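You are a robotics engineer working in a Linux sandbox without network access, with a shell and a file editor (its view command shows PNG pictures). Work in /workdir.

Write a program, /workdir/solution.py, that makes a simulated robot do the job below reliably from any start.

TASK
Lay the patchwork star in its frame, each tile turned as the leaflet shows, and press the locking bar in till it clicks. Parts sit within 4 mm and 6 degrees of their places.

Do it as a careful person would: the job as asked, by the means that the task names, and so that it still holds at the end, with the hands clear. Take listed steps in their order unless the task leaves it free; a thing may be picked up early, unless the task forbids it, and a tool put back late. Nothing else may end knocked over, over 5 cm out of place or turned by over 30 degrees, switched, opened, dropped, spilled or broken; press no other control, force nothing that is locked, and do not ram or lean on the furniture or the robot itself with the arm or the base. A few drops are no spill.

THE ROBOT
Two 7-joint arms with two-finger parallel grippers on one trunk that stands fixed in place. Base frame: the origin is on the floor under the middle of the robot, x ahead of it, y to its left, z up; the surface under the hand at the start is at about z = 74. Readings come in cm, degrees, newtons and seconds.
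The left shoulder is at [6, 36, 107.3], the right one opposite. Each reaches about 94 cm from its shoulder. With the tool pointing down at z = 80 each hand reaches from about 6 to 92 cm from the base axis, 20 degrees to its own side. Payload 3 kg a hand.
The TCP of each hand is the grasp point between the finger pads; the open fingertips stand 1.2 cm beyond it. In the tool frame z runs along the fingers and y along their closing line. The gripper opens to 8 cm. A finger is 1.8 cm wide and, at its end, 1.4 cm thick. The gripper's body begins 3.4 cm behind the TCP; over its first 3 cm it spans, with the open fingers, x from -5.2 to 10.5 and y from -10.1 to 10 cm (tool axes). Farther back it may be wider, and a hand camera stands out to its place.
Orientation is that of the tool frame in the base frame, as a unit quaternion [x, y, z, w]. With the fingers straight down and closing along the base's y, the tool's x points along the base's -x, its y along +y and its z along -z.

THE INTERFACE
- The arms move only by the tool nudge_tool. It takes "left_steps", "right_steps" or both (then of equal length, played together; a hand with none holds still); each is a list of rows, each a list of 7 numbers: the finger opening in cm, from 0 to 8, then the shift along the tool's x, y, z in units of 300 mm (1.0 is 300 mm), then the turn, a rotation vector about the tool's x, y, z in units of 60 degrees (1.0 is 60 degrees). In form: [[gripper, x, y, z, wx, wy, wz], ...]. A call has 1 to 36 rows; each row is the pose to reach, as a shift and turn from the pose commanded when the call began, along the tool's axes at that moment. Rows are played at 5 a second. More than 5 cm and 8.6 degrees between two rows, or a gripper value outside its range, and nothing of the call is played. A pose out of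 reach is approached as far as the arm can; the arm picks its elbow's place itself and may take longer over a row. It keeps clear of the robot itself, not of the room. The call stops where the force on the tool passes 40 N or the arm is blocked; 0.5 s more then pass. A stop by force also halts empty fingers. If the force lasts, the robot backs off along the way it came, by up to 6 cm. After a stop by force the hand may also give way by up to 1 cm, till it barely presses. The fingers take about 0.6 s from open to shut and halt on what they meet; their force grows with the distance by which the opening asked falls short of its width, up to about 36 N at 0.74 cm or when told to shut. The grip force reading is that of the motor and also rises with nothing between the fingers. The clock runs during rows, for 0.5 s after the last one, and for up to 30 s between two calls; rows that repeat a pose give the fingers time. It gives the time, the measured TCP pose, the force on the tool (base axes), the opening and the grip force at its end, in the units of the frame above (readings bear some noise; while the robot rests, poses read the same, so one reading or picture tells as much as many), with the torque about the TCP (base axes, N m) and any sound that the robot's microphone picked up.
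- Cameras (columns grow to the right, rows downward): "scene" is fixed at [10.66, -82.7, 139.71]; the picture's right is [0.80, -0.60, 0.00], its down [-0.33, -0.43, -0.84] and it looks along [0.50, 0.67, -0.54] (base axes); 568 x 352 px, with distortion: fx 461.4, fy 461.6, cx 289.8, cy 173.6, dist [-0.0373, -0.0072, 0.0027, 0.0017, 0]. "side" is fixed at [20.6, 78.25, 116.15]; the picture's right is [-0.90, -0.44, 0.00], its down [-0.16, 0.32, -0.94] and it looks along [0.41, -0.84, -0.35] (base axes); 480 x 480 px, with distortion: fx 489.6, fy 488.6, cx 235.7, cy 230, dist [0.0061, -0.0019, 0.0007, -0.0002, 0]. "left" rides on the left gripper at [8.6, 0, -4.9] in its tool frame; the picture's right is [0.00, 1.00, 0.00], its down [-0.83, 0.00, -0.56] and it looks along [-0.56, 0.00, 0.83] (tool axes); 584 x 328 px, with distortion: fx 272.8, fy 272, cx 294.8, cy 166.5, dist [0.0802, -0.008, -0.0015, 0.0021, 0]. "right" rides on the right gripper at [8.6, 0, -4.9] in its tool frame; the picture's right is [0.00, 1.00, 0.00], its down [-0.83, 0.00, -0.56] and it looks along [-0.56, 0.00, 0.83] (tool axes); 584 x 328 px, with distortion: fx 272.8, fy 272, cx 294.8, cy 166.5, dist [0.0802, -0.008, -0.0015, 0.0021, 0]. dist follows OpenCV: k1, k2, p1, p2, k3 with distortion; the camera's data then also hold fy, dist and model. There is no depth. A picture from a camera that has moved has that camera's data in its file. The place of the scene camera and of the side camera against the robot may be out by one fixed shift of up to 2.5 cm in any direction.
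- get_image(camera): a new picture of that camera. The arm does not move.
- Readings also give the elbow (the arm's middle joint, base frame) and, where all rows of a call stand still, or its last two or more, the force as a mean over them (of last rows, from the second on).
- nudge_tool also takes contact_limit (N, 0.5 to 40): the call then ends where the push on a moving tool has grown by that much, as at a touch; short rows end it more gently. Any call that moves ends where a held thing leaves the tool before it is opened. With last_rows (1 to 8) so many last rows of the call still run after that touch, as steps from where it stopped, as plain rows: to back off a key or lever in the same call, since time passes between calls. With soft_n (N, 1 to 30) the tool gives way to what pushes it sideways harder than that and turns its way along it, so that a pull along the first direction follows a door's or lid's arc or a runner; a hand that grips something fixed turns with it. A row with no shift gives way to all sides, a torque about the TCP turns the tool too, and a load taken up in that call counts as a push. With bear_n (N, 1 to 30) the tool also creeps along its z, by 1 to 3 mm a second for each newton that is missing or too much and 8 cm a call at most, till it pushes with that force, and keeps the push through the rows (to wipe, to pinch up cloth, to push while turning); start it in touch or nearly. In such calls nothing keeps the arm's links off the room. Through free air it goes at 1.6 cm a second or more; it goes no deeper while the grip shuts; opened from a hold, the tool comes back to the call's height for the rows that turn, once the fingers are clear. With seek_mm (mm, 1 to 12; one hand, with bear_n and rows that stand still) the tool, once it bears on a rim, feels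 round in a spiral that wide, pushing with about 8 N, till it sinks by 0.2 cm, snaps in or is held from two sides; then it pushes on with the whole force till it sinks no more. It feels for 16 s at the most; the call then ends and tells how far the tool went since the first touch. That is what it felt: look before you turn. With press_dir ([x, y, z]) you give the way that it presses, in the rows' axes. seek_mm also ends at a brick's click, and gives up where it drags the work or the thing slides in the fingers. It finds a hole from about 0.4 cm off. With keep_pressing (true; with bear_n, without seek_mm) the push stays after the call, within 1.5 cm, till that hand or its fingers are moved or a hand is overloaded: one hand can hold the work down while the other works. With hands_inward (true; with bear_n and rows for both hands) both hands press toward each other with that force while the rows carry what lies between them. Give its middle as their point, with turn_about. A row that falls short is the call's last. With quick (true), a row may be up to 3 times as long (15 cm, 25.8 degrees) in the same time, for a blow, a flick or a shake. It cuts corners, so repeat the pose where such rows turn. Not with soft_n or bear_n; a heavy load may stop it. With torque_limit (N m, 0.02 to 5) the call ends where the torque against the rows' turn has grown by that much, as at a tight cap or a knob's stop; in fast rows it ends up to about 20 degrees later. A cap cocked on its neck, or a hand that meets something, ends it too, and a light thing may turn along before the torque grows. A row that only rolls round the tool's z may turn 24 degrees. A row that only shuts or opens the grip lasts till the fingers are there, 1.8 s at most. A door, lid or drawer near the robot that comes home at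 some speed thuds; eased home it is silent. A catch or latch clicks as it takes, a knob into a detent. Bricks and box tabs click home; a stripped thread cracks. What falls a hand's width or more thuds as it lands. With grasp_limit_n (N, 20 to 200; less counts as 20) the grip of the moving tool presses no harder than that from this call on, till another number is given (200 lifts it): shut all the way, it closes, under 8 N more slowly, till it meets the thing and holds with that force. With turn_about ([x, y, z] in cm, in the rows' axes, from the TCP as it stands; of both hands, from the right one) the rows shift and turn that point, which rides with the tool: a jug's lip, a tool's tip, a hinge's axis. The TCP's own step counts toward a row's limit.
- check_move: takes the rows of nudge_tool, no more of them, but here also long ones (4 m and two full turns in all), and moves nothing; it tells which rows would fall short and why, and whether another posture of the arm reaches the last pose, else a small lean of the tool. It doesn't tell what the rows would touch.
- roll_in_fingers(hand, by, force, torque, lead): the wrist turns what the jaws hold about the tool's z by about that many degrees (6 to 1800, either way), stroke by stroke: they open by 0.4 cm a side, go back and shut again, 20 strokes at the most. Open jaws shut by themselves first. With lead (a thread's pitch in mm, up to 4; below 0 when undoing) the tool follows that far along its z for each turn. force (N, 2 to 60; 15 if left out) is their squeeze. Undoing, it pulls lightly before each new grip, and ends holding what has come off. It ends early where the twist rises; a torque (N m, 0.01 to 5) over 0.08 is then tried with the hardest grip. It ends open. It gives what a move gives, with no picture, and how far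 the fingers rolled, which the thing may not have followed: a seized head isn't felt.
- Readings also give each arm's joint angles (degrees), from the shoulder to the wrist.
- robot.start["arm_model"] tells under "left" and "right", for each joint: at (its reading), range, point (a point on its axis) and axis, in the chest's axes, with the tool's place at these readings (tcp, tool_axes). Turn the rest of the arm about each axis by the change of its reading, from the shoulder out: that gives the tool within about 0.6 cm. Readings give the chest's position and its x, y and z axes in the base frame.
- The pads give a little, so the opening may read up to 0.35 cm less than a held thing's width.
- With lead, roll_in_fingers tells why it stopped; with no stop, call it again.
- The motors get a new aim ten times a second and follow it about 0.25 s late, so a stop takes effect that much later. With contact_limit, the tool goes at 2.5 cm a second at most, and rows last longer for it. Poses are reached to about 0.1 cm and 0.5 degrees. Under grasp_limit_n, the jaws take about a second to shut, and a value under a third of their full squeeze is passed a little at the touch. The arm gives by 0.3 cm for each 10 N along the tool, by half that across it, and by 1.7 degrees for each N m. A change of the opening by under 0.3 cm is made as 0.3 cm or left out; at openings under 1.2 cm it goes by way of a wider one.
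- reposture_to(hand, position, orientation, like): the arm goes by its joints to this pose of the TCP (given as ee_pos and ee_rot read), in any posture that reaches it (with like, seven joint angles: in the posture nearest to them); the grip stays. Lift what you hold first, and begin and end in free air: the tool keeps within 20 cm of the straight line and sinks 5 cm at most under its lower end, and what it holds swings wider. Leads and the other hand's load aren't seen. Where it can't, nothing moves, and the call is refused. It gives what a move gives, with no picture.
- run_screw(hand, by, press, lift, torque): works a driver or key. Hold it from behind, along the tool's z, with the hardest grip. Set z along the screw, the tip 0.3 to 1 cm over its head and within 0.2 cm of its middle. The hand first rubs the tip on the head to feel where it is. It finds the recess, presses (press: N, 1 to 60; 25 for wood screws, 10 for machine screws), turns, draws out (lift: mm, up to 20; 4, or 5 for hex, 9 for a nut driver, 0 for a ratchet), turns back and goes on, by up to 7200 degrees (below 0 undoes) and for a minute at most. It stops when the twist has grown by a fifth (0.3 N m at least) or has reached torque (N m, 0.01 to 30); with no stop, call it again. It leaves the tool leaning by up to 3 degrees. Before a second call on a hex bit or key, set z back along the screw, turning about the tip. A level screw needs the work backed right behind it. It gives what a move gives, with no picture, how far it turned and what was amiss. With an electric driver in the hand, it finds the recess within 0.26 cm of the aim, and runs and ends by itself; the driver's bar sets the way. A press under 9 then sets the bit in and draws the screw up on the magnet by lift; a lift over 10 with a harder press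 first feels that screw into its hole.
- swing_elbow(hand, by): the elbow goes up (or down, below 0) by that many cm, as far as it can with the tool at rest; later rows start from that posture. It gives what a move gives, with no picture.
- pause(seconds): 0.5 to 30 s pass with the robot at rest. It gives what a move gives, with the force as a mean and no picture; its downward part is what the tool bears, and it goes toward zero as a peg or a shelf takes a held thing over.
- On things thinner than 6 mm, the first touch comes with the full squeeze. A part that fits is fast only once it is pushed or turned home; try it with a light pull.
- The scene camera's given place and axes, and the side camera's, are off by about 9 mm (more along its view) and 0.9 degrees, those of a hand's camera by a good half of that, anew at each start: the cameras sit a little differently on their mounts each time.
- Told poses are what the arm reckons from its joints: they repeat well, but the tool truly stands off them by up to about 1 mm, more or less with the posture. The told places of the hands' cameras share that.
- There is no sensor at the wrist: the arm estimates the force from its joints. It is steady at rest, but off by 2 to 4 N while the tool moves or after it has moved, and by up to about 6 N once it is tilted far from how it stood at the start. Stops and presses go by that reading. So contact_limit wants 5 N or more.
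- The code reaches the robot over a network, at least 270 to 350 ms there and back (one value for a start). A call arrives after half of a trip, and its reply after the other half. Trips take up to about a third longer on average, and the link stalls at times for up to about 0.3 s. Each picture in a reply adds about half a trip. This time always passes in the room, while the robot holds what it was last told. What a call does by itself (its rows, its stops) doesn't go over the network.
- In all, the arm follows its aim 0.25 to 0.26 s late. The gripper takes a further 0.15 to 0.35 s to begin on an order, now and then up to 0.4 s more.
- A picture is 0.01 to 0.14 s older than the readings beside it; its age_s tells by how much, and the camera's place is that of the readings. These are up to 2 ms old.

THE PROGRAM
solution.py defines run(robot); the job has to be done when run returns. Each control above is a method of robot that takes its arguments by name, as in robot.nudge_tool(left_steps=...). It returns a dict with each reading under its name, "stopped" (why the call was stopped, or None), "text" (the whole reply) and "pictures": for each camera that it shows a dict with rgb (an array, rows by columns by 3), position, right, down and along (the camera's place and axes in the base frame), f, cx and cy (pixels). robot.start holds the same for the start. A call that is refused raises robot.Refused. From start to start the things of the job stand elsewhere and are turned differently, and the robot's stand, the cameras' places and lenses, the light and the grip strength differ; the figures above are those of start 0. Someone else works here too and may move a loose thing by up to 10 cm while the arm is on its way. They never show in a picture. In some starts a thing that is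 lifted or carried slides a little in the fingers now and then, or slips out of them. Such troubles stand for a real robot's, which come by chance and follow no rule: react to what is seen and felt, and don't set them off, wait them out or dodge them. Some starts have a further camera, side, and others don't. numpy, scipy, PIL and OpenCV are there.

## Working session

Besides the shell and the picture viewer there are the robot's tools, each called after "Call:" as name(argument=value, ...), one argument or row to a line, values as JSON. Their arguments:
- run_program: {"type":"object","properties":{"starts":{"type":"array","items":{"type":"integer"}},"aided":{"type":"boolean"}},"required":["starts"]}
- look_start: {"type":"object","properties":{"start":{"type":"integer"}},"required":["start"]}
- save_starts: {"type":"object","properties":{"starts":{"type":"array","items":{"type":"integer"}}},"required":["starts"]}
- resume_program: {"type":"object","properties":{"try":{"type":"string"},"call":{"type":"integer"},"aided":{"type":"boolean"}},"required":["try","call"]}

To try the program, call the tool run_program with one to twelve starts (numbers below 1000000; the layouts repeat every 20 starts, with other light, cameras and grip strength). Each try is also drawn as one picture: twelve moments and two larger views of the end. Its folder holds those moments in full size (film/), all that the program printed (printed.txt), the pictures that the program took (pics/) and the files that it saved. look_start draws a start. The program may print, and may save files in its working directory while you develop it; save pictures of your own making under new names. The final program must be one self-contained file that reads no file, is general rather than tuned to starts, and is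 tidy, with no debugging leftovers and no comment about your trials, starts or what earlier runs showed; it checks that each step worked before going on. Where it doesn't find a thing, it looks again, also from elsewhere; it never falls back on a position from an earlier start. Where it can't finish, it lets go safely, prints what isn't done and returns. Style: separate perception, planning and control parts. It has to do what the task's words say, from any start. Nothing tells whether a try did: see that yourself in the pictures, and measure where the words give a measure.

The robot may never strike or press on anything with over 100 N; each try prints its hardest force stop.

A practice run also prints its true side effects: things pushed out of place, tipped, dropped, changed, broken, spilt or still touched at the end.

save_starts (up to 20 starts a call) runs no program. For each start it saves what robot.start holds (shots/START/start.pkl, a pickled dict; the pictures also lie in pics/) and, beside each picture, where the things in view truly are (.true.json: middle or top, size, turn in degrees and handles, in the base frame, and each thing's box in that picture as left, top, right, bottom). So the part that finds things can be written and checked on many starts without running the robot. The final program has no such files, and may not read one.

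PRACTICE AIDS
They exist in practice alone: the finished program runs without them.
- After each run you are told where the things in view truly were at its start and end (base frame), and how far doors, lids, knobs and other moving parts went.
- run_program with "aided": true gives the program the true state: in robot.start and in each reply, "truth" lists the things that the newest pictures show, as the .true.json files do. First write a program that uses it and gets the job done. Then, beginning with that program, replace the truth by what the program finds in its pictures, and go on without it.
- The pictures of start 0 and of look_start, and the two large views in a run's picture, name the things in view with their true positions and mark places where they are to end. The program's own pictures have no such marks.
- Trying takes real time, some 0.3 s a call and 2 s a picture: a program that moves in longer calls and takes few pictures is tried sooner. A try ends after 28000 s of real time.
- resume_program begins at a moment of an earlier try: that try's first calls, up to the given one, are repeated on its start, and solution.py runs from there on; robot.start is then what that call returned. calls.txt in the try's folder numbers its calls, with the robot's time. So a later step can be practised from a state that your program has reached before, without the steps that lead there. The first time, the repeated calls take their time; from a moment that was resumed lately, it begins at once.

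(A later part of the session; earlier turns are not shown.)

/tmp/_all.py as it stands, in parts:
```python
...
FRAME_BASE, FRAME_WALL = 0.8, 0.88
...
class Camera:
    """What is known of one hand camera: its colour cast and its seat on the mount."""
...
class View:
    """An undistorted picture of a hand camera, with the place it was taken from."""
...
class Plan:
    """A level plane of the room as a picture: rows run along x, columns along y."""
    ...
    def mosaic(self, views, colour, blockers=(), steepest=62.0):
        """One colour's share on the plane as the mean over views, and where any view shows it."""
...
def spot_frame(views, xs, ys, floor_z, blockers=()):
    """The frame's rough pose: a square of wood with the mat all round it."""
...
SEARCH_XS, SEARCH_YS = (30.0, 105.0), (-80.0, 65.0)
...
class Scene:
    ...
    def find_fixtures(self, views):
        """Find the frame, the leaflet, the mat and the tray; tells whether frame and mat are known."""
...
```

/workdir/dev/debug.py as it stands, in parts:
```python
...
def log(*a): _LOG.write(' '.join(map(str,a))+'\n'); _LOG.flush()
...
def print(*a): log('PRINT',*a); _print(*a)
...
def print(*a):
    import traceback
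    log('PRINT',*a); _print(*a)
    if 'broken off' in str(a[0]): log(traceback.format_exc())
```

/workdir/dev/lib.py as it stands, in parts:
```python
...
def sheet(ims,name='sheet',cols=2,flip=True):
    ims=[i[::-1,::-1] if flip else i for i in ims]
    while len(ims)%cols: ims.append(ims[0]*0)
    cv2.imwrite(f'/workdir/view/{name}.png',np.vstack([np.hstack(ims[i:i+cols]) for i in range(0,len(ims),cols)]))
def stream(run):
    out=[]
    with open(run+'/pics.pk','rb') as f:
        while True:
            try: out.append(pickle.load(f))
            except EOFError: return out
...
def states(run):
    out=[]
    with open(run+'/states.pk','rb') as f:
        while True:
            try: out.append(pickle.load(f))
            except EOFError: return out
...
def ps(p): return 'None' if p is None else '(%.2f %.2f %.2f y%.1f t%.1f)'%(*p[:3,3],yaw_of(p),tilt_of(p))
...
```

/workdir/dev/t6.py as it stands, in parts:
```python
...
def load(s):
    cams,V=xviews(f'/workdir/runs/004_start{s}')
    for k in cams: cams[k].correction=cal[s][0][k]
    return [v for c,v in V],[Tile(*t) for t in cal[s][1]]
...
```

```bash
cd /workdir && cat dev/src/70_arm.py dev/src/74_tile_layer.py dev/src/90_run.py
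```

```text
# =============================================================================
# Control: one arm
# =============================================================================
MAX_ROWS = 36


class Arm:
    """Moves one hand along poses in the base frame and reads its senses."""

    def __init__(self, robot, side):
        self.robot, self.side = robot, side
        self.reach = Reach(robot.start, side)
        self.camera = Camera()
        self.readings = robot.start
        self.aim = self.measured
        self.opening = WIDE_OPEN
        self.sounds = []

    @property
    def measured(self):
        axes = Rotation.from_quat(self.readings[f"{self.side}_ee_rot"]).as_matrix()
        return pose(self.readings[f"{self.side}_ee_pos"], axes)

    @property
    def gap(self):
        return self.readings[f"{self.side}_finger_gap"]

    @property
    def force(self):
        return np.array(self.readings[f"{self.side}_ft_force"])

    def look(self):
        picture = self.robot.get_image(camera=self.side)["pictures"][self.side]
        return View(picture, self.camera, self.gap)

    def steps(self, poses):
        rows, last = [], np.zeros(3)
        for p in poses:
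            turned = turn_between(self.aim, p)
            last = min((turned, turned - 360 * unit(turned)), key=lambda way: np.linalg.norm(way - last))
            rows.append([self.opening, *apply(inverse(self.aim), p[:3, 3]) / 30.0, *last / 60.0])
        return {f"{self.side}_steps": np.array(rows).tolist()}

    def hindrance(self, path):
        """Ask the robot what would keep the arm from following a path; empty if nothing would."""
        picks = np.unique(np.linspace(0, len(path) - 1, MAX_ROWS).round().astype(int))
        try:
            reply = self.robot.check_move(**self.steps([path[i] for i in picks]))
        except self.robot.Refused as refusal:
            return repr(refusal)
        return "".join(str(why) for key, why in reply.items() if "would fall short" in key)

    def can_follow(self, path):
        return not self.hindrance(path)

    def follow(self, waypoints, pace=ROW_LENGTH, opening=None, rest=1, **options):
        """Move through the waypoints, `pace` cm a row; tells whether the hand went all the way."""
        if opening is not None:
            self.opening = float(opening)
        poses, last = [], self.aim
        for waypoint in waypoints:
            distance, angle = separation(last, waypoint)
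            count = max(math.ceil(distance / pace), math.ceil(angle / ROW_TURN), 1)
            poses += [blend(last, waypoint, k / count) for k in range(1, count + 1)]
            last = waypoint
        poses += [last] * rest
        while poses:
            turned = np.cumsum([separation(a, b)[1] for a, b in zip([self.aim] + poses, poses)])
            count = min(int((turned < 170).sum()), MAX_ROWS)
            part, poses = poses[:count], poses[count:]
            self.readings = self.robot.nudge_tool(**self.steps(part), **options)
            self.sounds.append(str(self.readings.get("heard", "")))
            if self.readings["stopped"]:
                self.aim = pose(self.measured[:3, 3], min(part, key=self.remoteness)[:3, :3])
                return False
            self.aim = part[-1]
        return True

    def remoteness(self, p):
        distance, angle = separation(p, self.measured)
        return distance + angle / 2

    def fly(self, waypoints, pace=ROW_LENGTH, opening=None):
        """Move through free air; there the readings tell where the hand's aim has drifted to."""
        whole = self.follow(waypoints, pace, opening)
        distance, angle = separation(self.aim, self.measured)
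        self.aim = pose((self.measured if distance > 0.12 else self.aim)[:3, 3],
                        (self.measured if angle > 0.5 else self.aim)[:3, :3])
        return whole and distance < 1.0 and angle < 4.0

    def bear(self, force, way=np.zeros(3), **options):
        """Bear down with a force, standing still or moving along a way; tells why the call ended."""
        down = self.aim[:3, :3].T @ -Z
        self.follow([shift(*way) @ self.aim], pace=0.3, rest=3, bear_n=force, press_dir=down.tolist(), **options)
        self.aim = pose(self.measured[:3, 3], self.aim[:3, :3])
        return self.readings["stopped"] or ""

    def rise(self, by, pace=1.0):
        self.fly([shift(z=by) @ self.aim], pace)

    def set_jaws(self, opening):
        self.follow([self.aim], opening=opening, rest=0)

    def reposture(self, goal):
        """Go to a pose by the joints, where the arm's posture allows no straight way."""
        try:
            self.readings = self.robot.reposture_to(
                hand=self.side, position=goal[:3, 3].tolist(),
                orientation=Rotation.from_matrix(goal[:3, :3]).as_quat().tolist(),
                like=list(self.robot.start[f"{self.side}_joint angles"]))
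        except self.robot.Refused:
            return
        self.aim = self.measured


# =============================================================================
# Control: laying the tiles
# =============================================================================
TILE_SQUEEZE = 3.5     # the opening asked for when a tile is gripped
MOST_TILE_MOVES, MOST_SEARCHES = 90, 15


class TileLayer:
    def __init__(self, workplace):
        self.place, self.scene = workplace, workplace.scene

    def lay_all(self):
        """Lay the whole pattern, row by row; tells whether it is seen to be complete."""
        for _ in range(MOST_TILE_MOVES):
            cell = next((cell for cell in CELLS if cell not in self.scene.laid), None)
            if cell is not None:
                self.work_at(cell)
            elif self.recount():
                return True
            if self.place.searches >= MOST_SEARCHES:
                break
        return False

    def work_at(self, cell):
        """Move one tile for the sake of a cell; unless that fills it, see how things stand."""
        scene, lost = self.scene, False
        try:
            self.bring_tile(cell)
        except Setback as setback:
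            print(f"{cell}: {setback}")
            lost = isinstance(setback, Lost)
        if cell in scene.laid:
            return
        if lost or scene.lacks_tiles():
            self.check_cell(cell)
            if cell in scene.laid:
                return
            self.place.search()
            self.look_round(scene.frame[:3, 3])
        # A missing tile may lie on the laid ones, and make those look out of place.
        if not scene.lacks_tiles() or self.place.searches % 3 == 0:
            self.recount()

    def recount(self):
        """Tells whether the laid tiles are all in place; if not, those from the first flaw on count as loose."""
        flawed = self.review()
        if flawed:
            self.scene.take_back(flawed[0])
            self.look_round(self.scene.frame[:3, 3])
        return not flawed

    def review(self):
        """Look over the laid tiles; gives the cells whose tile is no longer as the leaflet shows it."""
        scene, middle, cells = self.scene, self.scene.frame[:3, 3], [c for c in CELLS if c in self.scene.laid]
        if not cells:
            return []
        arm = self.place.use_nearer(middle)
        view = self.place.look_at(arm, middle, 27.0, (20, 10, 0))
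        if view is None:
            return []
        self.place.confirm_frame(arm, [view])
        for cell in cells:
            match = print_match(view, cell.kind, scene.frame @ scene.laid[cell]) or 0
            if match < 0.65 and not scene.is_covered(cell, view):
                del scene.laid[cell]
                self.check_cell(cell, arm)
        return [cell for cell in cells if cell not in scene.laid]

    def check_cell(self, cell, arm=None):
        """Look into a cell; gives the pose in the frame of the tile that belongs there, if it is about there."""
        scene, seat = self.scene, cell.pose(LAY_PITCH)
        middle = apply(scene.frame, seat[:3, 3])
        arm = arm or self.place.use_nearer(middle)
        view = self.place.look_at(arm, middle, 17.0)
        if view is None:
            return None
        self.place.confirm_frame(arm, [view])
        found = scene.measure_laid(view, cell, seat)
        if found is not None and is_home(cell, found):
            scene.add_laid(cell, found)
        return found

    def choose(self, cell, tiles):
        """Ways to take one of the tiles, the best first."""
        scene, reaches = self.scene, self.place.reaches

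        def cost(pick):
            return (pick.cost + 20 * self.place.tries.count(pick) + 0.5 * self.place.is_parked(pick.side)
                    - 3 * is_near_frame(scene, pick.thing) + np.linalg.norm((pick.tool - scene.frame)[:2, 3]) / 100)

        picks = direct_picks(scene, reaches, cell, [tile for tile in tiles if tile.kind == cell.kind])
        if min(map(cost, picks), default=99) > 8:
            picks += makeshift_picks(scene, reaches, tiles)
        if not picks:
            picks = makeshift_picks(scene, reaches, neighbours_of(scene, tiles))
        return sorted(picks, key=cost)

    def bring_tile(self, cell):
        """Take a tile, and lay it in the cell or else put it where it is easier to take."""
        scene = self.scene
        tiles = tiles_in_the_way(scene, cell) or [tile for tile in scene.loose if tile.kind == cell.kind]
        picks = self.choose(cell, tiles)
        if not picks:
            self.look_round(self.place.drag(tiles).pose[:3, 3])
            return
        pick = self.place.approach(picks)
        arm, kind = self.place.arms[pick.side], pick.thing.kind
        held = self.take(arm, pick)
        wanted = kind == cell.kind and not tiles_in_the_way(scene, cell)
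        direct = wanted and plan_laying(scene, scene.room(), arm.reach, cell, held) is not None
        if direct and self.lay(arm, cell, held):
            return
        self.set_aside(arm, kind, self.inspect(arm, kind, held)[0], cell if wanted and not direct else None)
        if direct:
            raise Lost("something kept the tile out of its cell")

    def take(self, arm, pick):
        """Look, grip and lift; gives the tile's pose in the tool."""
        scene, tile = self.scene, pick.thing
        self.grip(arm, pick)
        held = inverse(arm.aim) @ tile.pose
        scene.loose.remove(tile)
        lift = max(scene.floor_z + TILE_HEIGHT + CARRY_CLEARANCE - tile.box().corners()[:, 2].min(), 1.5)
        arm.rise(lift)
        return self.inspect(arm, tile.kind, held)[0]

    def grip(self, arm, pick):
        scene, tile = self.scene, pick.thing
        place = tile.pose[:3, 3]
        scene.update_tiles(arm.look(), place, 9.0)
        if tile not in scene.loose:
            self.look_round(place, arm)
            raise Setback("the tile was not where it had been seen")
        if not pick.assess(scene.room(without=tile), arm.reach) or not arm.fly([pick.hover], opening=pick.opening):
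            raise Setback("seen from near, the grip had no room")
        arm.follow([pick.tool], pace=0.5, contact_limit=TOUCH)
        if separation(arm.aim, pick.tool)[0] < 0.55:
            arm.set_jaws(TILE_SQUEEZE)
            if self.is_holding(arm):
                return
        arm.set_jaws(pick.opening)
        arm.fly([pick.hover], pace=1.0)
        self.look_round(place, arm)
        raise Setback("the fingers didn't get hold of the tile")

    @staticmethod
    def is_holding(arm):
        return arm.opening == TILE_SQUEEZE and TILE_SQUEEZE + 0.35 < arm.gap < 6.6

    def check_hold(self, arm):
        if not self.is_holding(arm):
            below = arm.aim[:3, 3] * (1, 1, 0) + self.scene.tile_top_z * Z
            arm.rise(3.0)
            self.look_round(below, arm)
            raise Setback("the tile slipped out of the fingers")

    def inspect(self, arm, kind, held):
        """The held tile's pose in the tool as the camera sees it now, and that view without the tile."""
        self.check_hold(arm)
        view = arm.look()
        seen = measure_held(view, kind, held)
        held = held if seen is None else seen
        view.hide(Box(view.tool @ held, TILE_HALF), 0.2)
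        return held, view

    def look_round(self, point, arm=None):
        view = self.place.look_at(arm or self.place.use_nearer(point), point, 26.0)
        if view is not None:
            self.scene.update_tiles(view, point, 15.0)

    def lay(self, arm, cell, held):
        """Put the held tile in its cell; False, with the tile still held, if that can't be done."""
        scene = self.scene
        for attempt in range(4):
            laying = plan_laying(scene, scene.room(), arm.reach, cell, held)
            if laying is None or not self.place.travel(arm, laying.above, load=[Box(held, TILE_HALF)]):
                self.check_hold(arm)
                return False
            held, view = self.inspect(arm, cell.kind, held)
            if attempt > 0:
                scene.track_frame([view])
            elif not self.place.confirm_frame(arm, [view], [Box(held, TILE_HALF)]):
                continue
            laying = plan_laying(scene, scene.room(), arm.reach, cell, held, 0.12 * attempt)
            if laying is not None and self.lower(arm, laying):
                self.release(arm)
                self.push_home(arm, cell, laying.pusher)
                return True
        return False

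    def lower(self, arm, laying):
        """Bring the tile down beside its neighbour and slide it up to that; False if it met something."""
        low, beside, down = laying.lowering
        arm.fly([laying.above], pace=1.0)
        reached = arm.follow([low], pace=0.5, contact_limit=TOUCH)
        if reached or separation(arm.aim, low)[0] < 0.15:
            arm.follow([beside], pace=0.3, contact_limit=TOUCH)
            arm.follow([shift(z=down[2, 3] - arm.aim[2, 3]) @ arm.aim], pace=0.3, contact_limit=TOUCH)
        self.check_hold(arm)
        if arm.measured[2, 3] - down[2, 3] < 0.3 and separation(arm.aim, down)[0] < 0.5:
            return True
        arm.rise(laying.above[2, 3] - arm.aim[2, 3], pace=0.7)
        return False

    @staticmethod
    def release(arm, rise=2.2):
        arm.set_jaws(max(arm.gap + 0.7, RELEASE_OPENING))
        arm.rise(rise, pace=0.8)

    def push(self, arm, pusher, run_up):
        """Come down before a tile with shut fingers, push it to the pusher's pose and draw off."""
        frame = self.scene.frame
        before = along_frame(frame, x=-run_up) @ pusher
        arm.fly([shift(z=2.0) @ before], pace=2.0, opening=0.0)
        if arm.follow([before], pace=0.5, rest=0, contact_limit=TOUCH):
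            arm.follow([pusher], pace=0.4, rest=2, contact_limit=TOUCH)
        drawn = along_frame(frame, x=-0.4) @ arm.aim
        arm.fly([drawn, shift(z=3.0) @ drawn], pace=1.0)

    def push_home(self, arm, cell, pusher):
        """Push the tile into its cell, and look whether it lies there."""
        scene = self.scene
        in_frame, run_up = inverse(scene.frame) @ pusher, LAY_SHORT + 0.6
        for further in (0.0, 0.1, 0.25):
            if further and not self.place.travel(arm, scene.frame @ shift(x=-run_up, z=3.0) @ in_frame, 0.0):
                break
            self.push(arm, scene.frame @ shift(x=further) @ in_frame, run_up)
            if self.check_cell(cell, arm) is None or cell in scene.laid:
                break
        if cell not in scene.laid:
            raise Lost("the tile was not seen in its cell")

    def set_aside(self, arm, kind, held, cell):
        scene = self.scene
        plans = plan_setting_aside(scene, self.place.reaches, arm.side, arm.aim, held, kind, cell)
        for down in itertools.islice(plans, 6):
            above = shift(z=max(arm.aim[2, 3] - down[2, 3], 3.0)) @ down
            if self.place.travel(arm, above, load=[Box(held, TILE_HALF)]):
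                arm.follow([down], pace=0.5, contact_limit=TOUCH)
                self.check_hold(arm)
                if arm.aim[2, 3] - down[2, 3] < 0.6:
                    break
                arm.fly([above], pace=1.0)
            self.check_hold(arm)
        else:
            arm.follow([shift(z=-6.0) @ arm.aim], pace=0.5, contact_limit=TOUCH)
        rest = arm.aim @ held
        self.release(arm, rise=4.0)
        middle = rest[:3, 3] * (1, 1, 0) + (scene.ground(rest[:3, 3]) or scene.frame[2, 3]) * Z + TILE_HALF[2] * Z
        scene.loose.append(Tile(kind, level_pose(middle, yaw_of(rest))))


# =============================================================================
# The job
# =============================================================================
def run(robot):
    place, locked = Workplace(robot), False
    try:
        place.survey()
        layer = TileLayer(place)
        if layer.lay_all():
            locked = BarFitter(place).lock()
            layer.review()
    except Exception as trouble:
        print(f"The work was broken off: {trouble!r}")
    place.withdraw()
    undone = [f"{cell} is not in its place" for cell in CELLS if cell not in place.scene.laid]
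    undone += [] if locked else ["the locking bar has not clicked home"]
    print("Not done: " + "; ".join(undone) + "." if undone else "The star is laid and the bar has clicked home.")
```

```bash
cd /workdir && cat dev/src/76_bar_fitter.py; cat dev/lib.py; cat dev/v.py
```

```text
# =============================================================================
# Control: fitting the locking bar
# =============================================================================
BAR_SQUEEZE = 0.6
BAR_TRACKING = np.array([0.2, 0.2, 0.005, 0.02, 0.02, 0.5])
FRAME_AT_HOLE = np.array([0.3, 0.3, 0.02, 0.05, 0.05, 0.08])
FEELING_FORCE, FEELING_WIDTH_MM = 5.0, 7
PRESSES = ((0.0, 25.0), (0.0, 38.0), (PEG_X, 38.0), (-PEG_X, 38.0), (0.0, 55.0))   # where on the bar, how hard
MOST_BAR_MOVES = 24
ARM_GIVE = 0.03        # cm for each newton


class BarFitter:
    def __init__(self, workplace):
        self.place, self.scene = workplace, workplace.scene
        self.clicked = False
        self.rubs = self.presses = 0

    def lock(self):
        """Fit the bar and press it home; tells whether it clicked and sits in its place."""
        for attempt in range(MOST_BAR_MOVES):
            try:
                self.find()
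                seated = is_in_slot(self.scene) and not high_pegs(self.scene)
                if seated and (self.clicked or self.presses >= 2):
                    return self.clicked
                if seated:
                    self.press()
                elif is_in_slot(self.scene) and self.rubs < 2:
                    self.rub(high_pegs(self.scene)[0])
                else:
                    self.clicked, self.rubs, self.presses = False, 0, 0
                    self.fit(*self.take())
            except Setback as setback:
                print(f"the locking bar: {setback}")
                if isinstance(setback, Lost) or attempt % 4 == 3:
                    self.place.search()
        return False

    def find(self):
        """Look at the bar from near, from both sides and from above."""
        scene, place = self.scene, self.place
        if scene.bar is None:
            raise Lost("it was not in sight")
        middle, axis = scene.bar.pose[:3, 3], scene.bar.pose[:3, 0]
        arm = place.use_nearer(middle)
        heading = arm.reach.heading(middle)
        along = heading + wrap(bearing(axis) - heading, 180)
        views = [place.look_at(arm, middle, distance, leans, along + across + np.array([0, 25, -25, 45, -45]))
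                 for across, distance, leans in ((-90, 17, (-8, 5)), (0, 21, (25, 10, -10)), (90, 17, (-8, 5)))]
        views = [view for view in views if view is not None]
        if len(views) < 2 or not scene.find_bar(views, *window(middle, 24.0)):
            raise Lost("it was not where it had been seen")
        if separation(scene.bar.pose, bar_seats(scene.frame)[0])[0] < 3.0:
            place.confirm_frame(arm, views)

    def take(self):
        """Get the bar into a hand by its top; gives that arm and the bar's pose in its tool."""
        scene, reaches = self.scene, self.place.reaches
        picks = upright_picks(scene, reaches) + passing_picks(scene, reaches)
        if not picks and is_in_slot(scene):
            raise Setback("it stands too low in its slot to be gripped")
        if not picks:
            self.place.drag([scene.bar])
            raise Setback("it had to be drawn into the open first")
        pick = self.place.approach(sorted(picks, key=lambda p: p.cost + 20 * self.place.tries.count(p)))
        arm = self.place.arms[pick.side]
        held = self.grip(arm, pick)
        lift = max(scene.floor_z + 4.0 - scene.bar.pose[2, 3], 2.0)
        scene.bar = None
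        arm.rise(lift)
        self.check_hold(arm, held)
        return (arm, held) if holds_by_top(held) else self.hand_over(arm, held)

    def grip(self, arm, pick):
        scene, view = self.scene, arm.look()
        fit = fit_bar([view], scene.bar.pose, BAR_TRACKING, (0.3, 0.12), scene.bar_screens())
        if not confirms_bar(view, fit):
            raise Setback("it was not under the hand")
        scene.bar.pose = fit.pose
        arm.fly([pick.hover], opening=pick.opening)
        arm.follow([pick.tool], pace=0.4, contact_limit=TOUCH)
        if separation(arm.aim, pick.tool)[0] < 0.3:
            arm.set_jaws(BAR_SQUEEZE)
            if self.is_holding(arm):
                return between_fingers(inverse(arm.aim) @ fit.pose)
        arm.set_jaws(pick.opening)
        arm.fly([pick.hover], pace=1.0)
        raise Setback("the fingers didn't get hold of it")

    @staticmethod
    def is_holding(arm):
        return arm.opening == BAR_SQUEEZE and BAR_SQUEEZE + 0.5 < arm.gap < 2.1

    def check_hold(self, arm, held):
        if not self.is_holding(arm):
            self.let_go(arm, held)
            raise Setback("it slipped out of the fingers")

    def let_go(self, arm, held):
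        bar = arm.aim @ held
        place = (*bar[:2, 3], min(bar[2, 3], self.scene.tile_top_z))
        self.scene.bar = Bar(level_pose(place, bearing(bar[:3, 0])))
        arm.set_jaws(BAR_OPENING)
        arm.rise(3.5)

    def carry(self, arm, held, goal):
        arrived = self.place.travel(arm, goal, load=Bar(held).boxes(), pace=CARRYING_PACE)
        self.check_hold(arm, held)
        return arrived

    def put_down(self, arm, held):
        """Lay the bar on a free spot, to take it anew from there."""
        for down in itertools.islice(plan_bar_rests(self.scene, arm.reach, arm.aim, held), 6):
            if self.carry(arm, held, shift(z=3.0) @ down):
                break
        arm.follow([shift(z=self.scene.table_z - arm.aim[2, 3]) @ arm.aim], pace=0.5, contact_limit=TOUCH)
        self.let_go(arm, held)

    def hand_over(self, giver, held):
        """Present the bar to the other hand, which takes it by its top."""
        scene, place = self.scene, self.place
        taker = place.arms[place.other(giver.side)]
        grip = grip_beside(inverse(held))[0]
        for p in plan_handovers(scene, place.reaches, giver.side, taker.side, held, grip)[:8]:
            hindrance = taker.hindrance(taker.reach.line(taker.aim, p @ grip))
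            if (hindrance and "other arm" not in hindrance) or not self.carry(giver, held, p @ inverse(held)):
                continue
            if self.take_over(taker, giver, held, grip):
                giver.set_jaws(BAR_OPENING)
                giver.fly([giver.aim @ shift(z=-5)], pace=1.0)
                place.park(giver.side, scene.room(more=self.boxes(taker, inverse(grip))))
                self.check_hold(taker, inverse(grip))
                return taker, inverse(grip)
            place.park(taker.side, scene.room(more=self.boxes(giver, held)))
            self.check_hold(giver, held)
        self.put_down(giver, held)
        raise Setback("the hands didn't meet")

    @staticmethod
    def boxes(arm, held):
        """A hand and the bar in it, where they are now."""
        return [box.moved(arm.aim) for box in hand_boxes(arm.gap) + Bar(held).boxes()]

    def take_over(self, taker, giver, held, grip):
        """Grip the bar that the other hand presents; tells whether that worked."""
        p, room = giver.measured @ held, self.scene.room(more=self.boxes(giver, held))
        hover = p @ grip @ shift(z=-HOVER)
        if not (self.place.travel(taker, hover @ shift(z=-4), BAR_OPENING, room=room)
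                and taker.can_follow([hover, p @ grip]) and taker.fly([hover])):
            return False
        view = taker.look()
        fit = fit_presented_bar(view, p, [box.moved(giver.aim) for box in hand_boxes(giver.gap)])
        if not confirms_bar(view, fit):
            return False
        tool = fit.pose @ grip
        taker.fly([tool @ shift(z=-2)])
        if taker.follow([tool], pace=0.4, contact_limit=TOUCH):
            taker.set_jaws(BAR_SQUEEZE)
        if not self.is_holding(taker):
            taker.set_jaws(BAR_OPENING)
            taker.fly([hover], pace=1.0)
        return self.is_holding(taker)

    def fit(self, arm, held):
        """Stand the held bar in the frame with its pegs in their holes."""
        scene = self.scene
        for attempt in range(4):
            down = plan_fitting(scene.frame, arm.reach, held)
            if down is None or not self.carry(arm, held, along_frame(scene.frame, x=-2.3, z=2.0) @ down):
                break
            view = arm.look()
            held = measure_held_bar(view, held)
            view.hide(Box(view.tool @ held, BAR_HALF), 0.1)
            if attempt > 0:
                scene.track_frame([view], FRAME_AT_HOLE)
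            elif not self.place.confirm_frame(arm, [view], Bar(held).boxes(), FRAME_AT_HOLE):
                continue
            down = plan_fitting(scene.frame, arm.reach, held)
            if down is not None and self.insert(arm, held, down, attempt > 0):
                self.let_go(arm, held)
                return
        self.put_down(arm, held)
        raise Setback("the pegs didn't find their holes")

    def insert(self, arm, held, down, depth_will_do):
        """Feel for the holes with the pegs; False, with the bar raised again, if they didn't sink in."""
        arm.fly([shift(z=2.0) @ down, shift(z=PEG_LENGTH + 0.5) @ down], pace=1.0)
        self.check_hold(arm, held)
        sank = "sank" in arm.bear(FEELING_FORCE, seek_mm=FEELING_WIDTH_MM)
        self.check_hold(arm, held)
        height = arm.measured[2, 3] - down[2, 3]
        if (sank and height < PEG_LENGTH) or (depth_will_do and height < BAR_GRIP_DEPTH + 0.12):
            return True
        arm.rise(2.0)
        return False

    @contextlib.contextmanager
    def fingers_over(self, along):
        """Bring shut fingers over a place of the bar in its slot; then raise them, and note a click."""
        arm = self.place.use_nearer(self.scene.bar.pose[:3, 3])
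        tool = plan_press(self.scene.frame, arm.reach, along)
        if not self.place.travel(arm, shift(z=2.5) @ tool, 0.0):
            raise Setback("the hand didn't get over it")
        arm.sounds.clear()
        yield arm, tool
        arm.rise(tool[2, 3] + 3.0 - arm.aim[2, 3])
        self.clicked |= any(word in sound for sound in arm.sounds for word in ("snap", "click"))

    def rub(self, along):
        """Work a peg that stands on the rim of its hole into it."""
        self.rubs += 1
        with self.fingers_over(along) as (arm, tool):
            arm.follow([shift(z=PEG_LENGTH + 0.6) @ tool], pace=0.5)
            arm.bear(FEELING_FORCE, seek_mm=FEELING_WIDTH_MM)

    def press(self):
        """Press on the bar, harder each time, till it clicks."""
        self.presses += 1
        for along, force in PRESSES:
            with self.fingers_over(along) as (arm, tool):
                arm.follow([shift(z=0.6) @ tool], pace=0.5, rest=0)
                arm.follow([shift(z=-ARM_GIVE * force) @ tool], pace=0.15, rest=3)
            if self.clicked:
                return


import glob,os,pickle,json,sys,time
_src=''.join(open(f).read() for f in sorted(glob.glob('/workdir/dev/src/*.py')))
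open('/tmp/_all.py','w').write(_src)
exec(compile(_src,'/tmp/_all.py','exec'))
np.set_printoptions(precision=2,suppress=True,linewidth=200)
def truth(s):
    T={}
    for f in glob.glob(f'/workdir/shots/{s%20}/pics/*.true.json'):
        for t in json.load(open(f))['things']: T[tuple(t['centre'])]=t
    return list(T.values())
def xviews(run):
    cams={'left':Camera(),'right':Camera()}
    return cams,[(c,View(p,cams[c],8.0)) for c,p,_ in pickle.load(open(run+'/pics.pkl','rb')) if c in cams]
def canvas(v,sc=2):
    im=np.clip(v.rgb[:,:,::-1],0,255).astype(np.uint8).copy(); im[v.free==0]//=2
    return cv2.resize(im,None,fx=sc,fy=sc,interpolation=cv2.INTER_CUBIC)
def line(im,v,a,b,col,sc=2):
    u=(v.project(np.array([a,b]))+0.5)*sc-0.5
    if abs(u).max()<5000: cv2.line(im,tuple((u[0]*16).astype(int).tolist()),tuple((u[1]*16).astype(int).tolist()),col,1,cv2.LINE_AA,4)
def drawbox(im,v,b,col=(0,255,0),sc=2,top=False):
    c=b.corners()
    for i in range(8):
        for k in(1,2,4):
            if not i&k and (not top or i&1): line(im,v,c[i],c[i|k],col,sc)
def sheet(ims,name='sheet',cols=2,flip=True):
    ims=[i[::-1,::-1] if flip else i for i in ims]
    while len(ims)%cols: ims.append(ims[0]*0)
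    cv2.imwrite(f'/workdir/view/{name}.png',np.vstack([np.hstack(ims[i:i+cols]) for i in range(0,len(ims),cols)]))
def stream(run):
    out=[]
    with open(run+'/pics.pk','rb') as f:
        while True:
            try: out.append(pickle.load(f))
            except EOFError: return out
def views(run,corrected=True,only=None):
    cams={'left':Camera(),'right':Camera()}; S=stream(run)
    if corrected:
        for c,p,g,k in S: cams[c].correction=k
    V=[]
    for i,(c,p,g,k) in enumerate(S):
        V.append(View(p,cams[c],g) if only is None or i in only or i<18 else None)
    return cams,V
def survey(s): return views(f'/workdir/runs/{6+s//10:03d}_start{s}',False)
def scene_views(s):
    SC=pickle.load(open('/workdir/dev/scenes.pkl','rb'))[s]; cams,V=survey(s)
    for k in cams: cams[k].correction=SC['cams'][k]
    return SC,V
def states(run):
    out=[]
    with open(run+'/states.pk','rb') as f:
        while True:
            try: out.append(pickle.load(f))
            except EOFError: return out
def scene_of(S):
    sc=Scene(); B=lambda b:b and Box(*b)
    sc.table_z,sc.frame,sc.leaflet,sc.mat,sc.tray=S['tz'],S['frame'],S['leaflet'],B(S['mat']),B(S['tray'])
    sc.bar=None if S['bar'] is None else Bar(S['bar']); sc.rests=[B(r) for r in S['rests']]
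    sc.loose=[Tile(*t) for t in S['loose']]; sc.laid={CELLS[i]:p for i,p in S['laid']}
    return sc
def ps(p): return 'None' if p is None else '(%.2f %.2f %.2f y%.1f t%.1f)'%(*p[:3,3],yaw_of(p),tilt_of(p))
def bar_looks(run):
    """triples of picture numbers before each find_bar"""
    L=open(run+'/log.txt').read().split('\n'); L=L[[i for i,l in enumerate(L) if l.startswith('lock')][0]:]; pics=[]; out=[]
    for l in L:
        if ' pic ' in l: pics.append(int(l.split()[2]))
        elif l.startswith('find_bar'):
            if 2<=len(pics)<=3: out.append((pics,l))
            pics=[]
        elif not l.startswith('  #'): pics=[]
    return out
from lib import *
run=glob.glob('/workdir/runs/'+sys.argv[1]+'*')[0] if '/' not in sys.argv[1] else sys.argv[1]
idx=[int(i) for i in sys.argv[2].split(',')]; sc=float(sys.argv[3]) if len(sys.argv)>3 else 1.0
cams,V=views(run,only=idx); ims=[]
for i in idx:
    im=canvas(V[i],sc)[::-1,::-1].copy(); cv2.putText(im,str(i),(3,im.shape[0]-6),0,.6,(255,255,255),2); ims.append(im)
sheet(ims,cols=int(sys.argv[4]) if len(sys.argv)>4 else 2,flip=False)
```

```bash
cd /workdir && python3 dev/v.py runs/022_start32 0,1,2,3,4,5,6,7 1 2
```

```text
(no output)
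```

View /workdir/view/sheet.png

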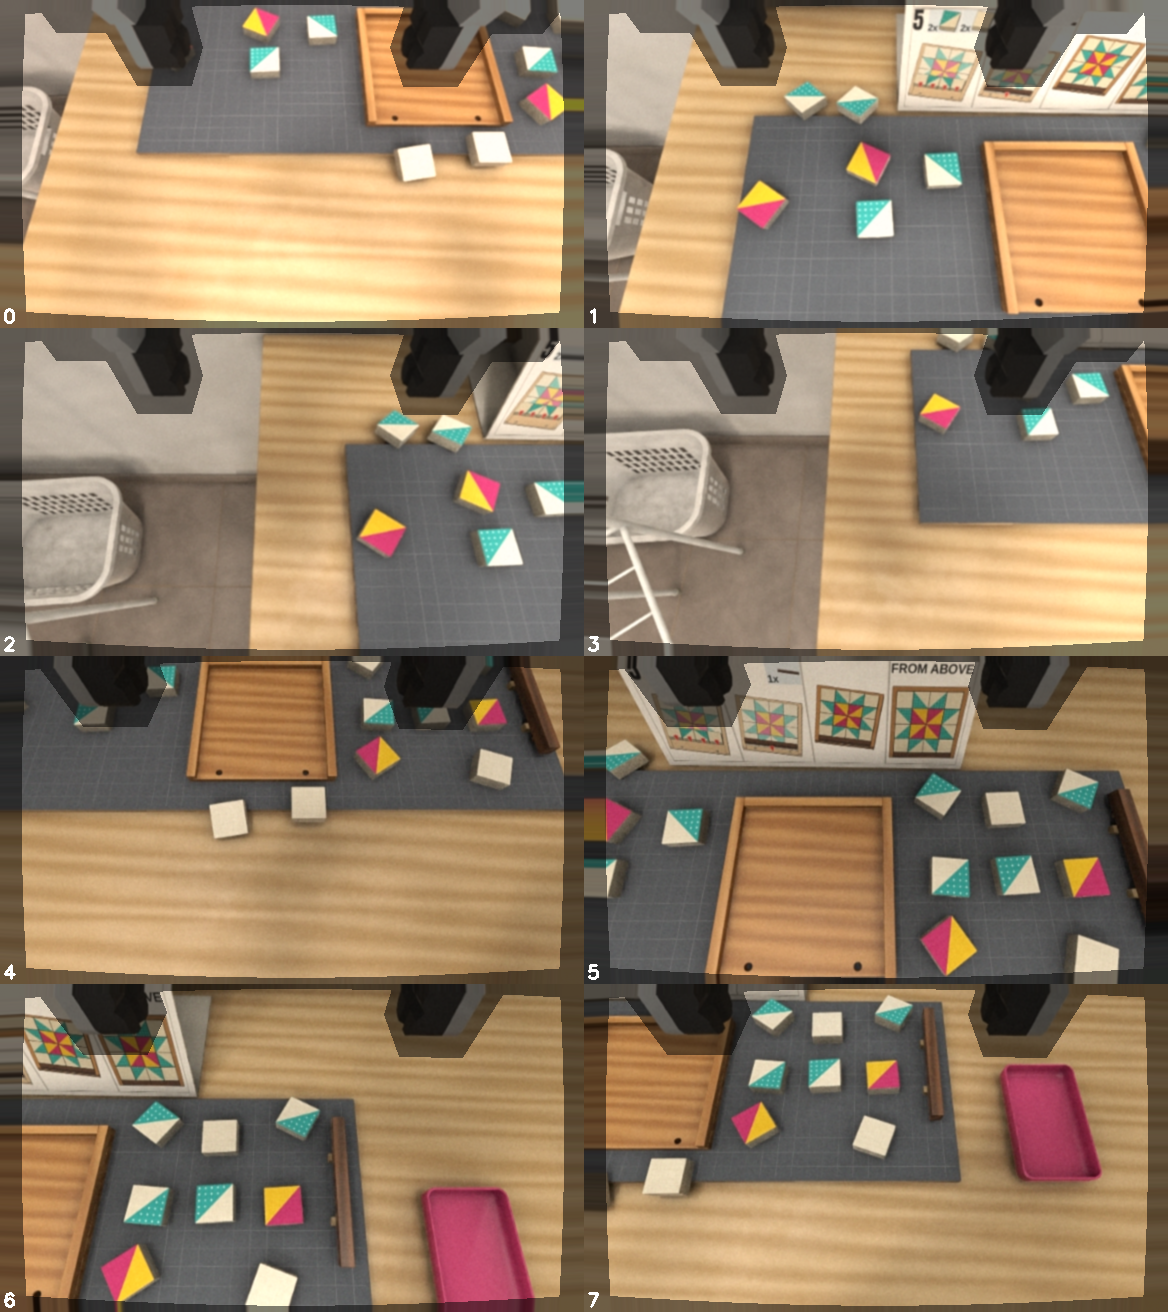

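```bash
cd /workdir/dev && cat > t40.py <<'E'
from lib import *
run='/workdir/runs/022_start32'
cams={'left':Camera(),'right':Camera()}; S=stream(run)
V=[View(p,cams[c],g) for c,p,g,k in S[:8]]
print([round(v.light) for v in V],[c.greys for c in cams.values()])
sc=Scene()
plan = Plan(SEARCH_XS,(-45,45), sc.floor_z + FRAME_WALL / 2, 0.35)
m=plan.mosaic(V,'beech')
cv2.imwrite('/workdir/view/sheet.png',cv2.resize((m[0]*200+m[1]*55).astype(np.uint8)[::-1,::-1],None,fx=3,fy=3))
p=spot_frame(V,SEARCH_XS,(-45,45),sc.floor_z); print(ps(p))
print(sc.find_fixtures(V),ps(sc.frame),ps(sc.leaflet))
print(sc.find_fixtures(V),ps(sc.frame),ps(sc.leaflet))
E
python3 t40.py
```

```text
[121, 112, 105, 116, 88, 77, 84, 90] [[array([0.99, 1.  , 1.03], dtype=float32), array([0.99, 1.  , 1.03], dtype=float32)], [array([0.98, 1.  , 1.  ], dtype=float32), array([0.99, 1.  , 1.  ], dtype=float32), array([0.99, 1.  , 1.  ], dtype=float32)]]
(92.65 -39.40 75.80 y-2.0 t0.0)
True (92.65 -39.28 75.80 y-1.3 t0.0) (101.35 -10.81 74.00 y-2.0 t0.0)
False (92.65 -39.28 75.80 y-1.3 t0.0) (101.35 -10.81 74.00 y-2.0 t0.0)
```

View /workdir/view/sheet.png

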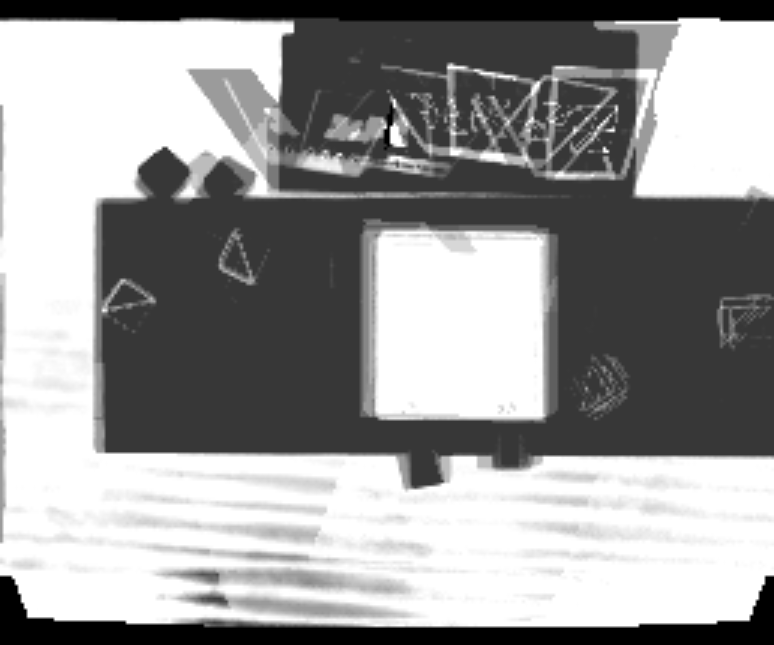

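```bash
cd /workdir/dev && ls ../runs | wc -l && du -sh ../runs && df -h /workdir | tail -1 && cat > mksurv.py <<'E'
from lib import *
out={}
for run in sorted(glob.glob('/workdir/runs/*')):
    if not os.path.exists(run+'/pics.pk') or not os.path.exists(run+'/log.txt'): continue
    L=open(run+'/log.txt').read(3000)
    if '(46.00 12.00 104' not in L[:400]: continue
    S=[]
    with open(run+'/pics.pk','rb') as f:
        try:
            for i in range(18): S.append(pickle.load(f))
        except EOFError: continue
    try: st=states(run)[0]
    except Exception as e: continue
    pickle.dump((S,st),open('/tmp/surv_%s.pk'%os.path.basename(run),'wb'))
    print(os.path.basename(run),ps(st['frame']),ps(st['leaflet']),len(st['loose']))
E
python3 mksurv.py
```

```text
73
4.0G	../runs
/dev/vda        252G  5.5G   76G   7% /Traceback (most recent call last):
  File "/workdir/dev/mksurv.py", line 15, in <module>
    print(os.path.basename(run),ps(st['frame']),ps(st['leaflet']),len(st['loose']))
                                   ~~^^^^^^^^^
TypeError: tuple indices must be integers or slices, not str
```

```bash
cd /workdir/dev && cat debug.py | head -120; cat tail.py; cat mkstate.py
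```

```text
# ---- dev only: logging
import pickle as _pk, time as _tm
_LOG=open('log.txt','w'); _PICS=open('pics.pk','wb'); _N=[0,0]
np.set_printoptions(precision=2,suppress=True,linewidth=220)
def log(*a): _LOG.write(' '.join(map(str,a))+'\n'); _LOG.flush()
def ps(p): return 'None' if p is None else '(%.2f %.2f %.2f y%.1f t%.1f)'%(*p[:3,3],yaw_of(p),tilt_of(p))
def ts(p): return '(%.2f %.2f %.2f y%.0f t%.0f)'%(*p[:3,3],yaw_of(p@turn(Y,180)),180-tilt_of(p))
class _Spy:
    def __init__(s,r): s.r=r; s.start=r.start; s.Refused=r.Refused
    def __getattr__(s,k):
        f=getattr(s.r,k)
        def g(**kw):
            _N[1]+=1; o=f(**kw)
            if k=='check_move' and any('short' in x for x in o): log('  #%d check'%_N[1],o['text'][:400].replace('\n',' | '))
            return o
        return g
_look=Arm.look
def _look2(self):
    picture=self.robot.get_image(camera=self.side)['pictures'][self.side]
    _pk.dump((self.side,picture,self.gap,self.camera.correction),_PICS); _PICS.flush()
    log('  #%d pic %d'%(_N[1],_N[0]),self.side); _N[0]+=1
    return View(picture,self.camera,self.gap)
Arm.look=_look2
_follow=Arm.follow
def _follow2(self,waypoints,*a,**k):
    goal=waypoints[-1]; r=_follow(self,waypoints,*a,**k); R=self.readings; m=self.measured
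    log('  #%d %.0fs'%(_N[1],R['clock']),self.side[0],ts(goal),'e',m[:3,3]-goal[:3,3],'%.1f'%separation(m,goal)[1],'F',self.force,'gap %.2f/%.1f'%(self.gap,self.opening),'q7 %.0f/%.0f'%(R[self.side+'_joint angles'][6],self.reach.posture(m)[1]),(R['stopped'] or '')[:110],R.get('heard',''))
    return r
Arm.follow=_follow2
def _wrap(owner,name,before=None,after=None):
    f=getattr(owner,name) if owner else globals()[name]
    def g(*a,**k):
        if before: log(name,before(*a,**k))
        r=f(*a,**k)
        if after: log(name,'->',after(r,*a,**k))
        return r
    setattr(owner,name,g) if owner else globals().__setitem__(name,g)
def _dump(sc): return 'tz %.2f frame %s leaflet %s bar %s\n'%(sc.table_z,ps(sc.frame),ps(sc.leaflet),ps(sc.bar and sc.bar.pose))+' '.join(t.kind[:3]+ps(t.pose) for t in sc.loose)
def _held(p): return 'None' if p is None else '%s z-axis %s x-axis %s'%(p[:3,3],p[:3,2],p[:3,0])
_wrap(Workplace,'survey',after=lambda r,s:_dump(s.scene))
_wrap(Workplace,'search',after=lambda r,s,*a,**k:_dump(s.scene))
_wrap(Workplace,'travel',after=None)
_wrap(TileLayer,'bring_tile',before=lambda s,c:'======== %s'%c)
_wrap(Workplace,'approach',after=lambda p,*a:'%s %s %s cost %.1f open %.1f grip %s'%(p.side,getattr(p.thing,'kind','bar'),ps(p.thing.pose),p.cost,p.opening,p.grip[:3,3]))
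_wrap(Scene,'find_bar',after=lambda r,s,*a:'%s %s'%(r,s.bar and _held(s.bar.pose)))
_wrap(TileLayer,'set_aside',before=lambda *a:'')
_wrap(Scene,'update_tiles',after=lambda r,s,v,c,rad:' '.join(t.kind[:3]+ps(t.pose) for t in s.loose if np.linalg.norm((t.pose[:3,3]-c)[:2])<rad+4))
_wrap(None,'measure_held',after=lambda r,v,k,e:_held(r)+' was '+_held(e))
_wrap(Scene,'track_frame',after=lambda r,s,*v:'%s %s'%(r,ps(s.frame)))
_wrap(Scene,'measure_laid',after=lambda r,s,v,c,e:'None' if r is None else 'off %s %.1f'%((r-c.pose())[:2,3],wrap(yaw_of(r)-c.yaw)))
_print=print
def print(*a): log('PRINT',*a); _print(*a)
def _b(b): return None if b is None else (b.pose,b.half)
def _state(place,**more):
    sc=place.scene
    return dict(tz=sc.table_z,frame=sc.frame,leaflet=sc.leaflet,mat=_b(sc.mat),tray=_b(sc.tray),bar=sc.bar and sc.bar.pose,rests=[_b(r) for r in sc.rests],
        loose=[(t.kind,t.pose) for t in sc.loose],laid=[(CELLS.index(c),p) for c,p in sc.laid.items()],
        arms={k:(a.aim,a.opening,a.camera.correction,a.camera.greys) for k,a in place.arms.items()},**more)
_ST=open('states.pk','wb')
def _save(place,what,**more):
    _pk.dump((_N[1],what,_state(place,**more)),_ST); _ST.flush(); return 'STATE #%d'%_N[1]
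def _restore(robot,S):
    place=Workplace(robot); sc=place.scene; B=lambda b:b and Box(*b)
    sc.table_z,sc.frame,sc.leaflet,sc.mat,sc.tray=S['tz'],S['frame'],S['leaflet'],B(S['mat']),B(S['tray'])
    sc.bar=None if S['bar'] is None else Bar(S['bar']); sc.rests=[B(r) for r in S['rests']]
    sc.loose=[Tile(*t) for t in S['loose']]; sc.laid={CELLS[i]:p for i,p in S['laid']}
    for k,a in place.arms.items(): a.aim,a.opening,a.camera.correction,a.camera.greys=S['arms'][k]
    return place
_wrap(TileLayer,'work_at',before=lambda s,c:_save(s.place,'fill',cell=CELLS.index(c)))
_wrap(BarFitter,'lock',before=lambda s:_save(s.place,'lock'))
_wrap(BarFitter,'fit',before=lambda s,a,h:_save(s.place,'fit',side=a.side,held=h)+' '+_held(h))
_wrap(BarFitter,'press',before=lambda s:_save(s.place,'press'))
_wrap(BarFitter,'find',after=lambda r,s:'pegs %s %s'%tuple(peg_offsets(s.scene)))
_wrap(BarFitter,'insert',before=lambda s,a,h,d,w:ts(d),after=lambda r,*a:r)
_wrap(BarFitter,'put_down',before=lambda *a:'')
_wrap(Workplace,'drag',before=lambda *a:'')
_wrap(None,'measure_held_bar',after=lambda r,v,e:_held(r))
_wrap(None,'fit_presented_bar',after=lambda r,v,e,b:'%d %.2f %s %s'%(r.hits(),r.support(),(inverse(e)@r.pose)[:3,3],turn_between(e,r.pose)))
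_wrap(BarFitter,'rub',before=lambda s,a:a)
_wrap(TileLayer,'review',after=lambda r,s:[str(c) for c in r])
def print(*a):
    import traceback
    log('PRINT',*a); _print(*a)
    if 'broken off' in str(a[0]): log(traceback.format_exc())
_run=run
def run(robot):
    try: _run(_Spy(robot))
    except Exception:
        import traceback; log(traceback.format_exc()); _print('EXC',traceback.format_exc()[-300:])
import pickle,sys,base64
SS=[]
for a in sys.argv[1:]:
    run,call=a.split(':'); f=open('/workdir/runs/%s/states.pk'%run,'rb'); S=None
    while True:
        try: n,w,s=pickle.load(f)
        except EOFError: break
        if n==int(call): S=s
    SS.append(S)
open('/workdir/dev/st.py','w').write('''import base64
SS=_pk.loads(base64.b64decode(%r))
def _which(robot):
    return int(np.argmin([sum(np.linalg.norm(np.array(robot.start[k+'_ee_pos'])-S['arms'][k][0][:3,3]) for k in OUTWARD) for S in SS]))
'''%base64.b64encode(pickle.dumps(SS)))
```

```bash
cd /workdir/dev && sed -i 's/st=states(run)\[0\]/st=states(run)[0][2]/' mksurv.py && rm -f /tmp/surv_* && python3 mksurv.py
```

```text
012_start12 (67.37 -9.02 75.77 y0.1 t0.0) (84.00 -8.41 73.97 y-0.9 t0.0) 16
012_start16 (72.29 1.09 75.79 y-0.1 t0.0) (89.10 1.88 73.98 y0.4 t0.0) 17
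012_start3 (67.27 1.03 75.70 y-0.3 t0.0) (83.01 1.04 73.90 y-0.0 t0.0) 16
012_start9 (67.34 -8.99 75.76 y0.2 t0.0) (83.23 -9.01 73.96 y-0.1 t0.0) 16
019_start20 (67.28 -9.05 75.76 y-0.0 t0.0) (83.75 -14.86 73.96 y-1.7 t0.0) 16
019_start21 (62.26 -4.02 75.78 y0.0 t0.0) (78.99 -2.82 73.98 y0.5 t0.0) 16
019_start22 (72.17 -3.98 75.72 y-0.3 t0.0) (87.78 -3.93 73.92 y-0.3 t0.0) 16
019_start24 (62.24 5.94 75.75 y0.0 t0.0) (78.22 5.97 73.95 y-0.0 t0.0) 16
019_start25 (62.33 5.97 75.76 y0.2 t0.0) (78.25 5.91 73.96 y-0.3 t0.0) 16
019_start26 (67.34 -9.03 75.76 y0.2 t0.0) (84.21 -9.88 73.96 y0.4 t0.0) 17
019_start27 (72.19 -4.03 75.75 y-0.1 t0.0) (88.64 -4.71 73.95 y-0.0 t0.0) 16
019_start28 (62.30 -4.03 75.75 y0.0 t0.0) (78.67 -2.80 73.95 y0.9 t0.0) 16
019_start30 (62.42 -4.12 75.86 y0.0 t0.0) (79.40 -5.97 74.06 y0.1 t0.0) 15
019_start39 (62.29 0.98 75.82 y-0.1 t0.0) (78.29 0.99 74.02 y-0.6 t0.0) 16
020_start39 (62.36 1.23 75.82 y0.5 t0.0) (78.29 0.99 74.02 y-0.6 t0.0) 15
022_start23 (67.24 0.99 75.69 y0.2 t0.0) (82.77 0.99 73.89 y-0.1 t0.0) 16
022_start29 (67.31 -8.94 75.75 y0.1 t0.0) (83.19 -8.94 73.95 y0.0 t0.0) 16
022_start31 (72.29 0.91 75.79 y0.1 t0.0) (87.94 0.85 73.99 y0.6 t0.0) 16
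022_start32 (92.65 -39.28 75.80 y-1.3 t0.0) (101.35 -10.81 74.00 y-2.0 t0.0) 19
022_start33 (67.35 -4.08 75.81 y0.1 t0.0) (84.19 1.37 74.01 y-0.4 t0.0) 16
022_start34 (62.21 -3.98 75.80 y-0.0 t0.0) (78.08 -4.04 74.00 y0.3 t0.0) 16
022_start35 (62.39 -8.96 75.78 y-0.0 t0.0) (79.11 -7.31 73.98 y0.5 t0.0) 17
022_start36 (72.18 0.92 75.71 y-0.2 t0.0) (88.88 1.64 73.91 y0.9 t0.0) 17
022_start37 (62.29 -4.04 75.80 y-0.0 t0.0) (78.13 -4.00 74.00 y0.6 t0.0) 16
022_start38 (62.26 0.98 75.83 y-0.2 t0.0) (78.88 6.29 74.03 y-0.1 t0.0) 16
022_start48 (62.31 -3.94 75.83 y-0.2 t0.0) (78.79 -2.74 74.03 y0.3 t0.0) 17
022_start59 (62.24 1.00 75.74 y-0.1 t0.0) (78.24 1.01 73.94 y-0.6 t0.0) 16
```

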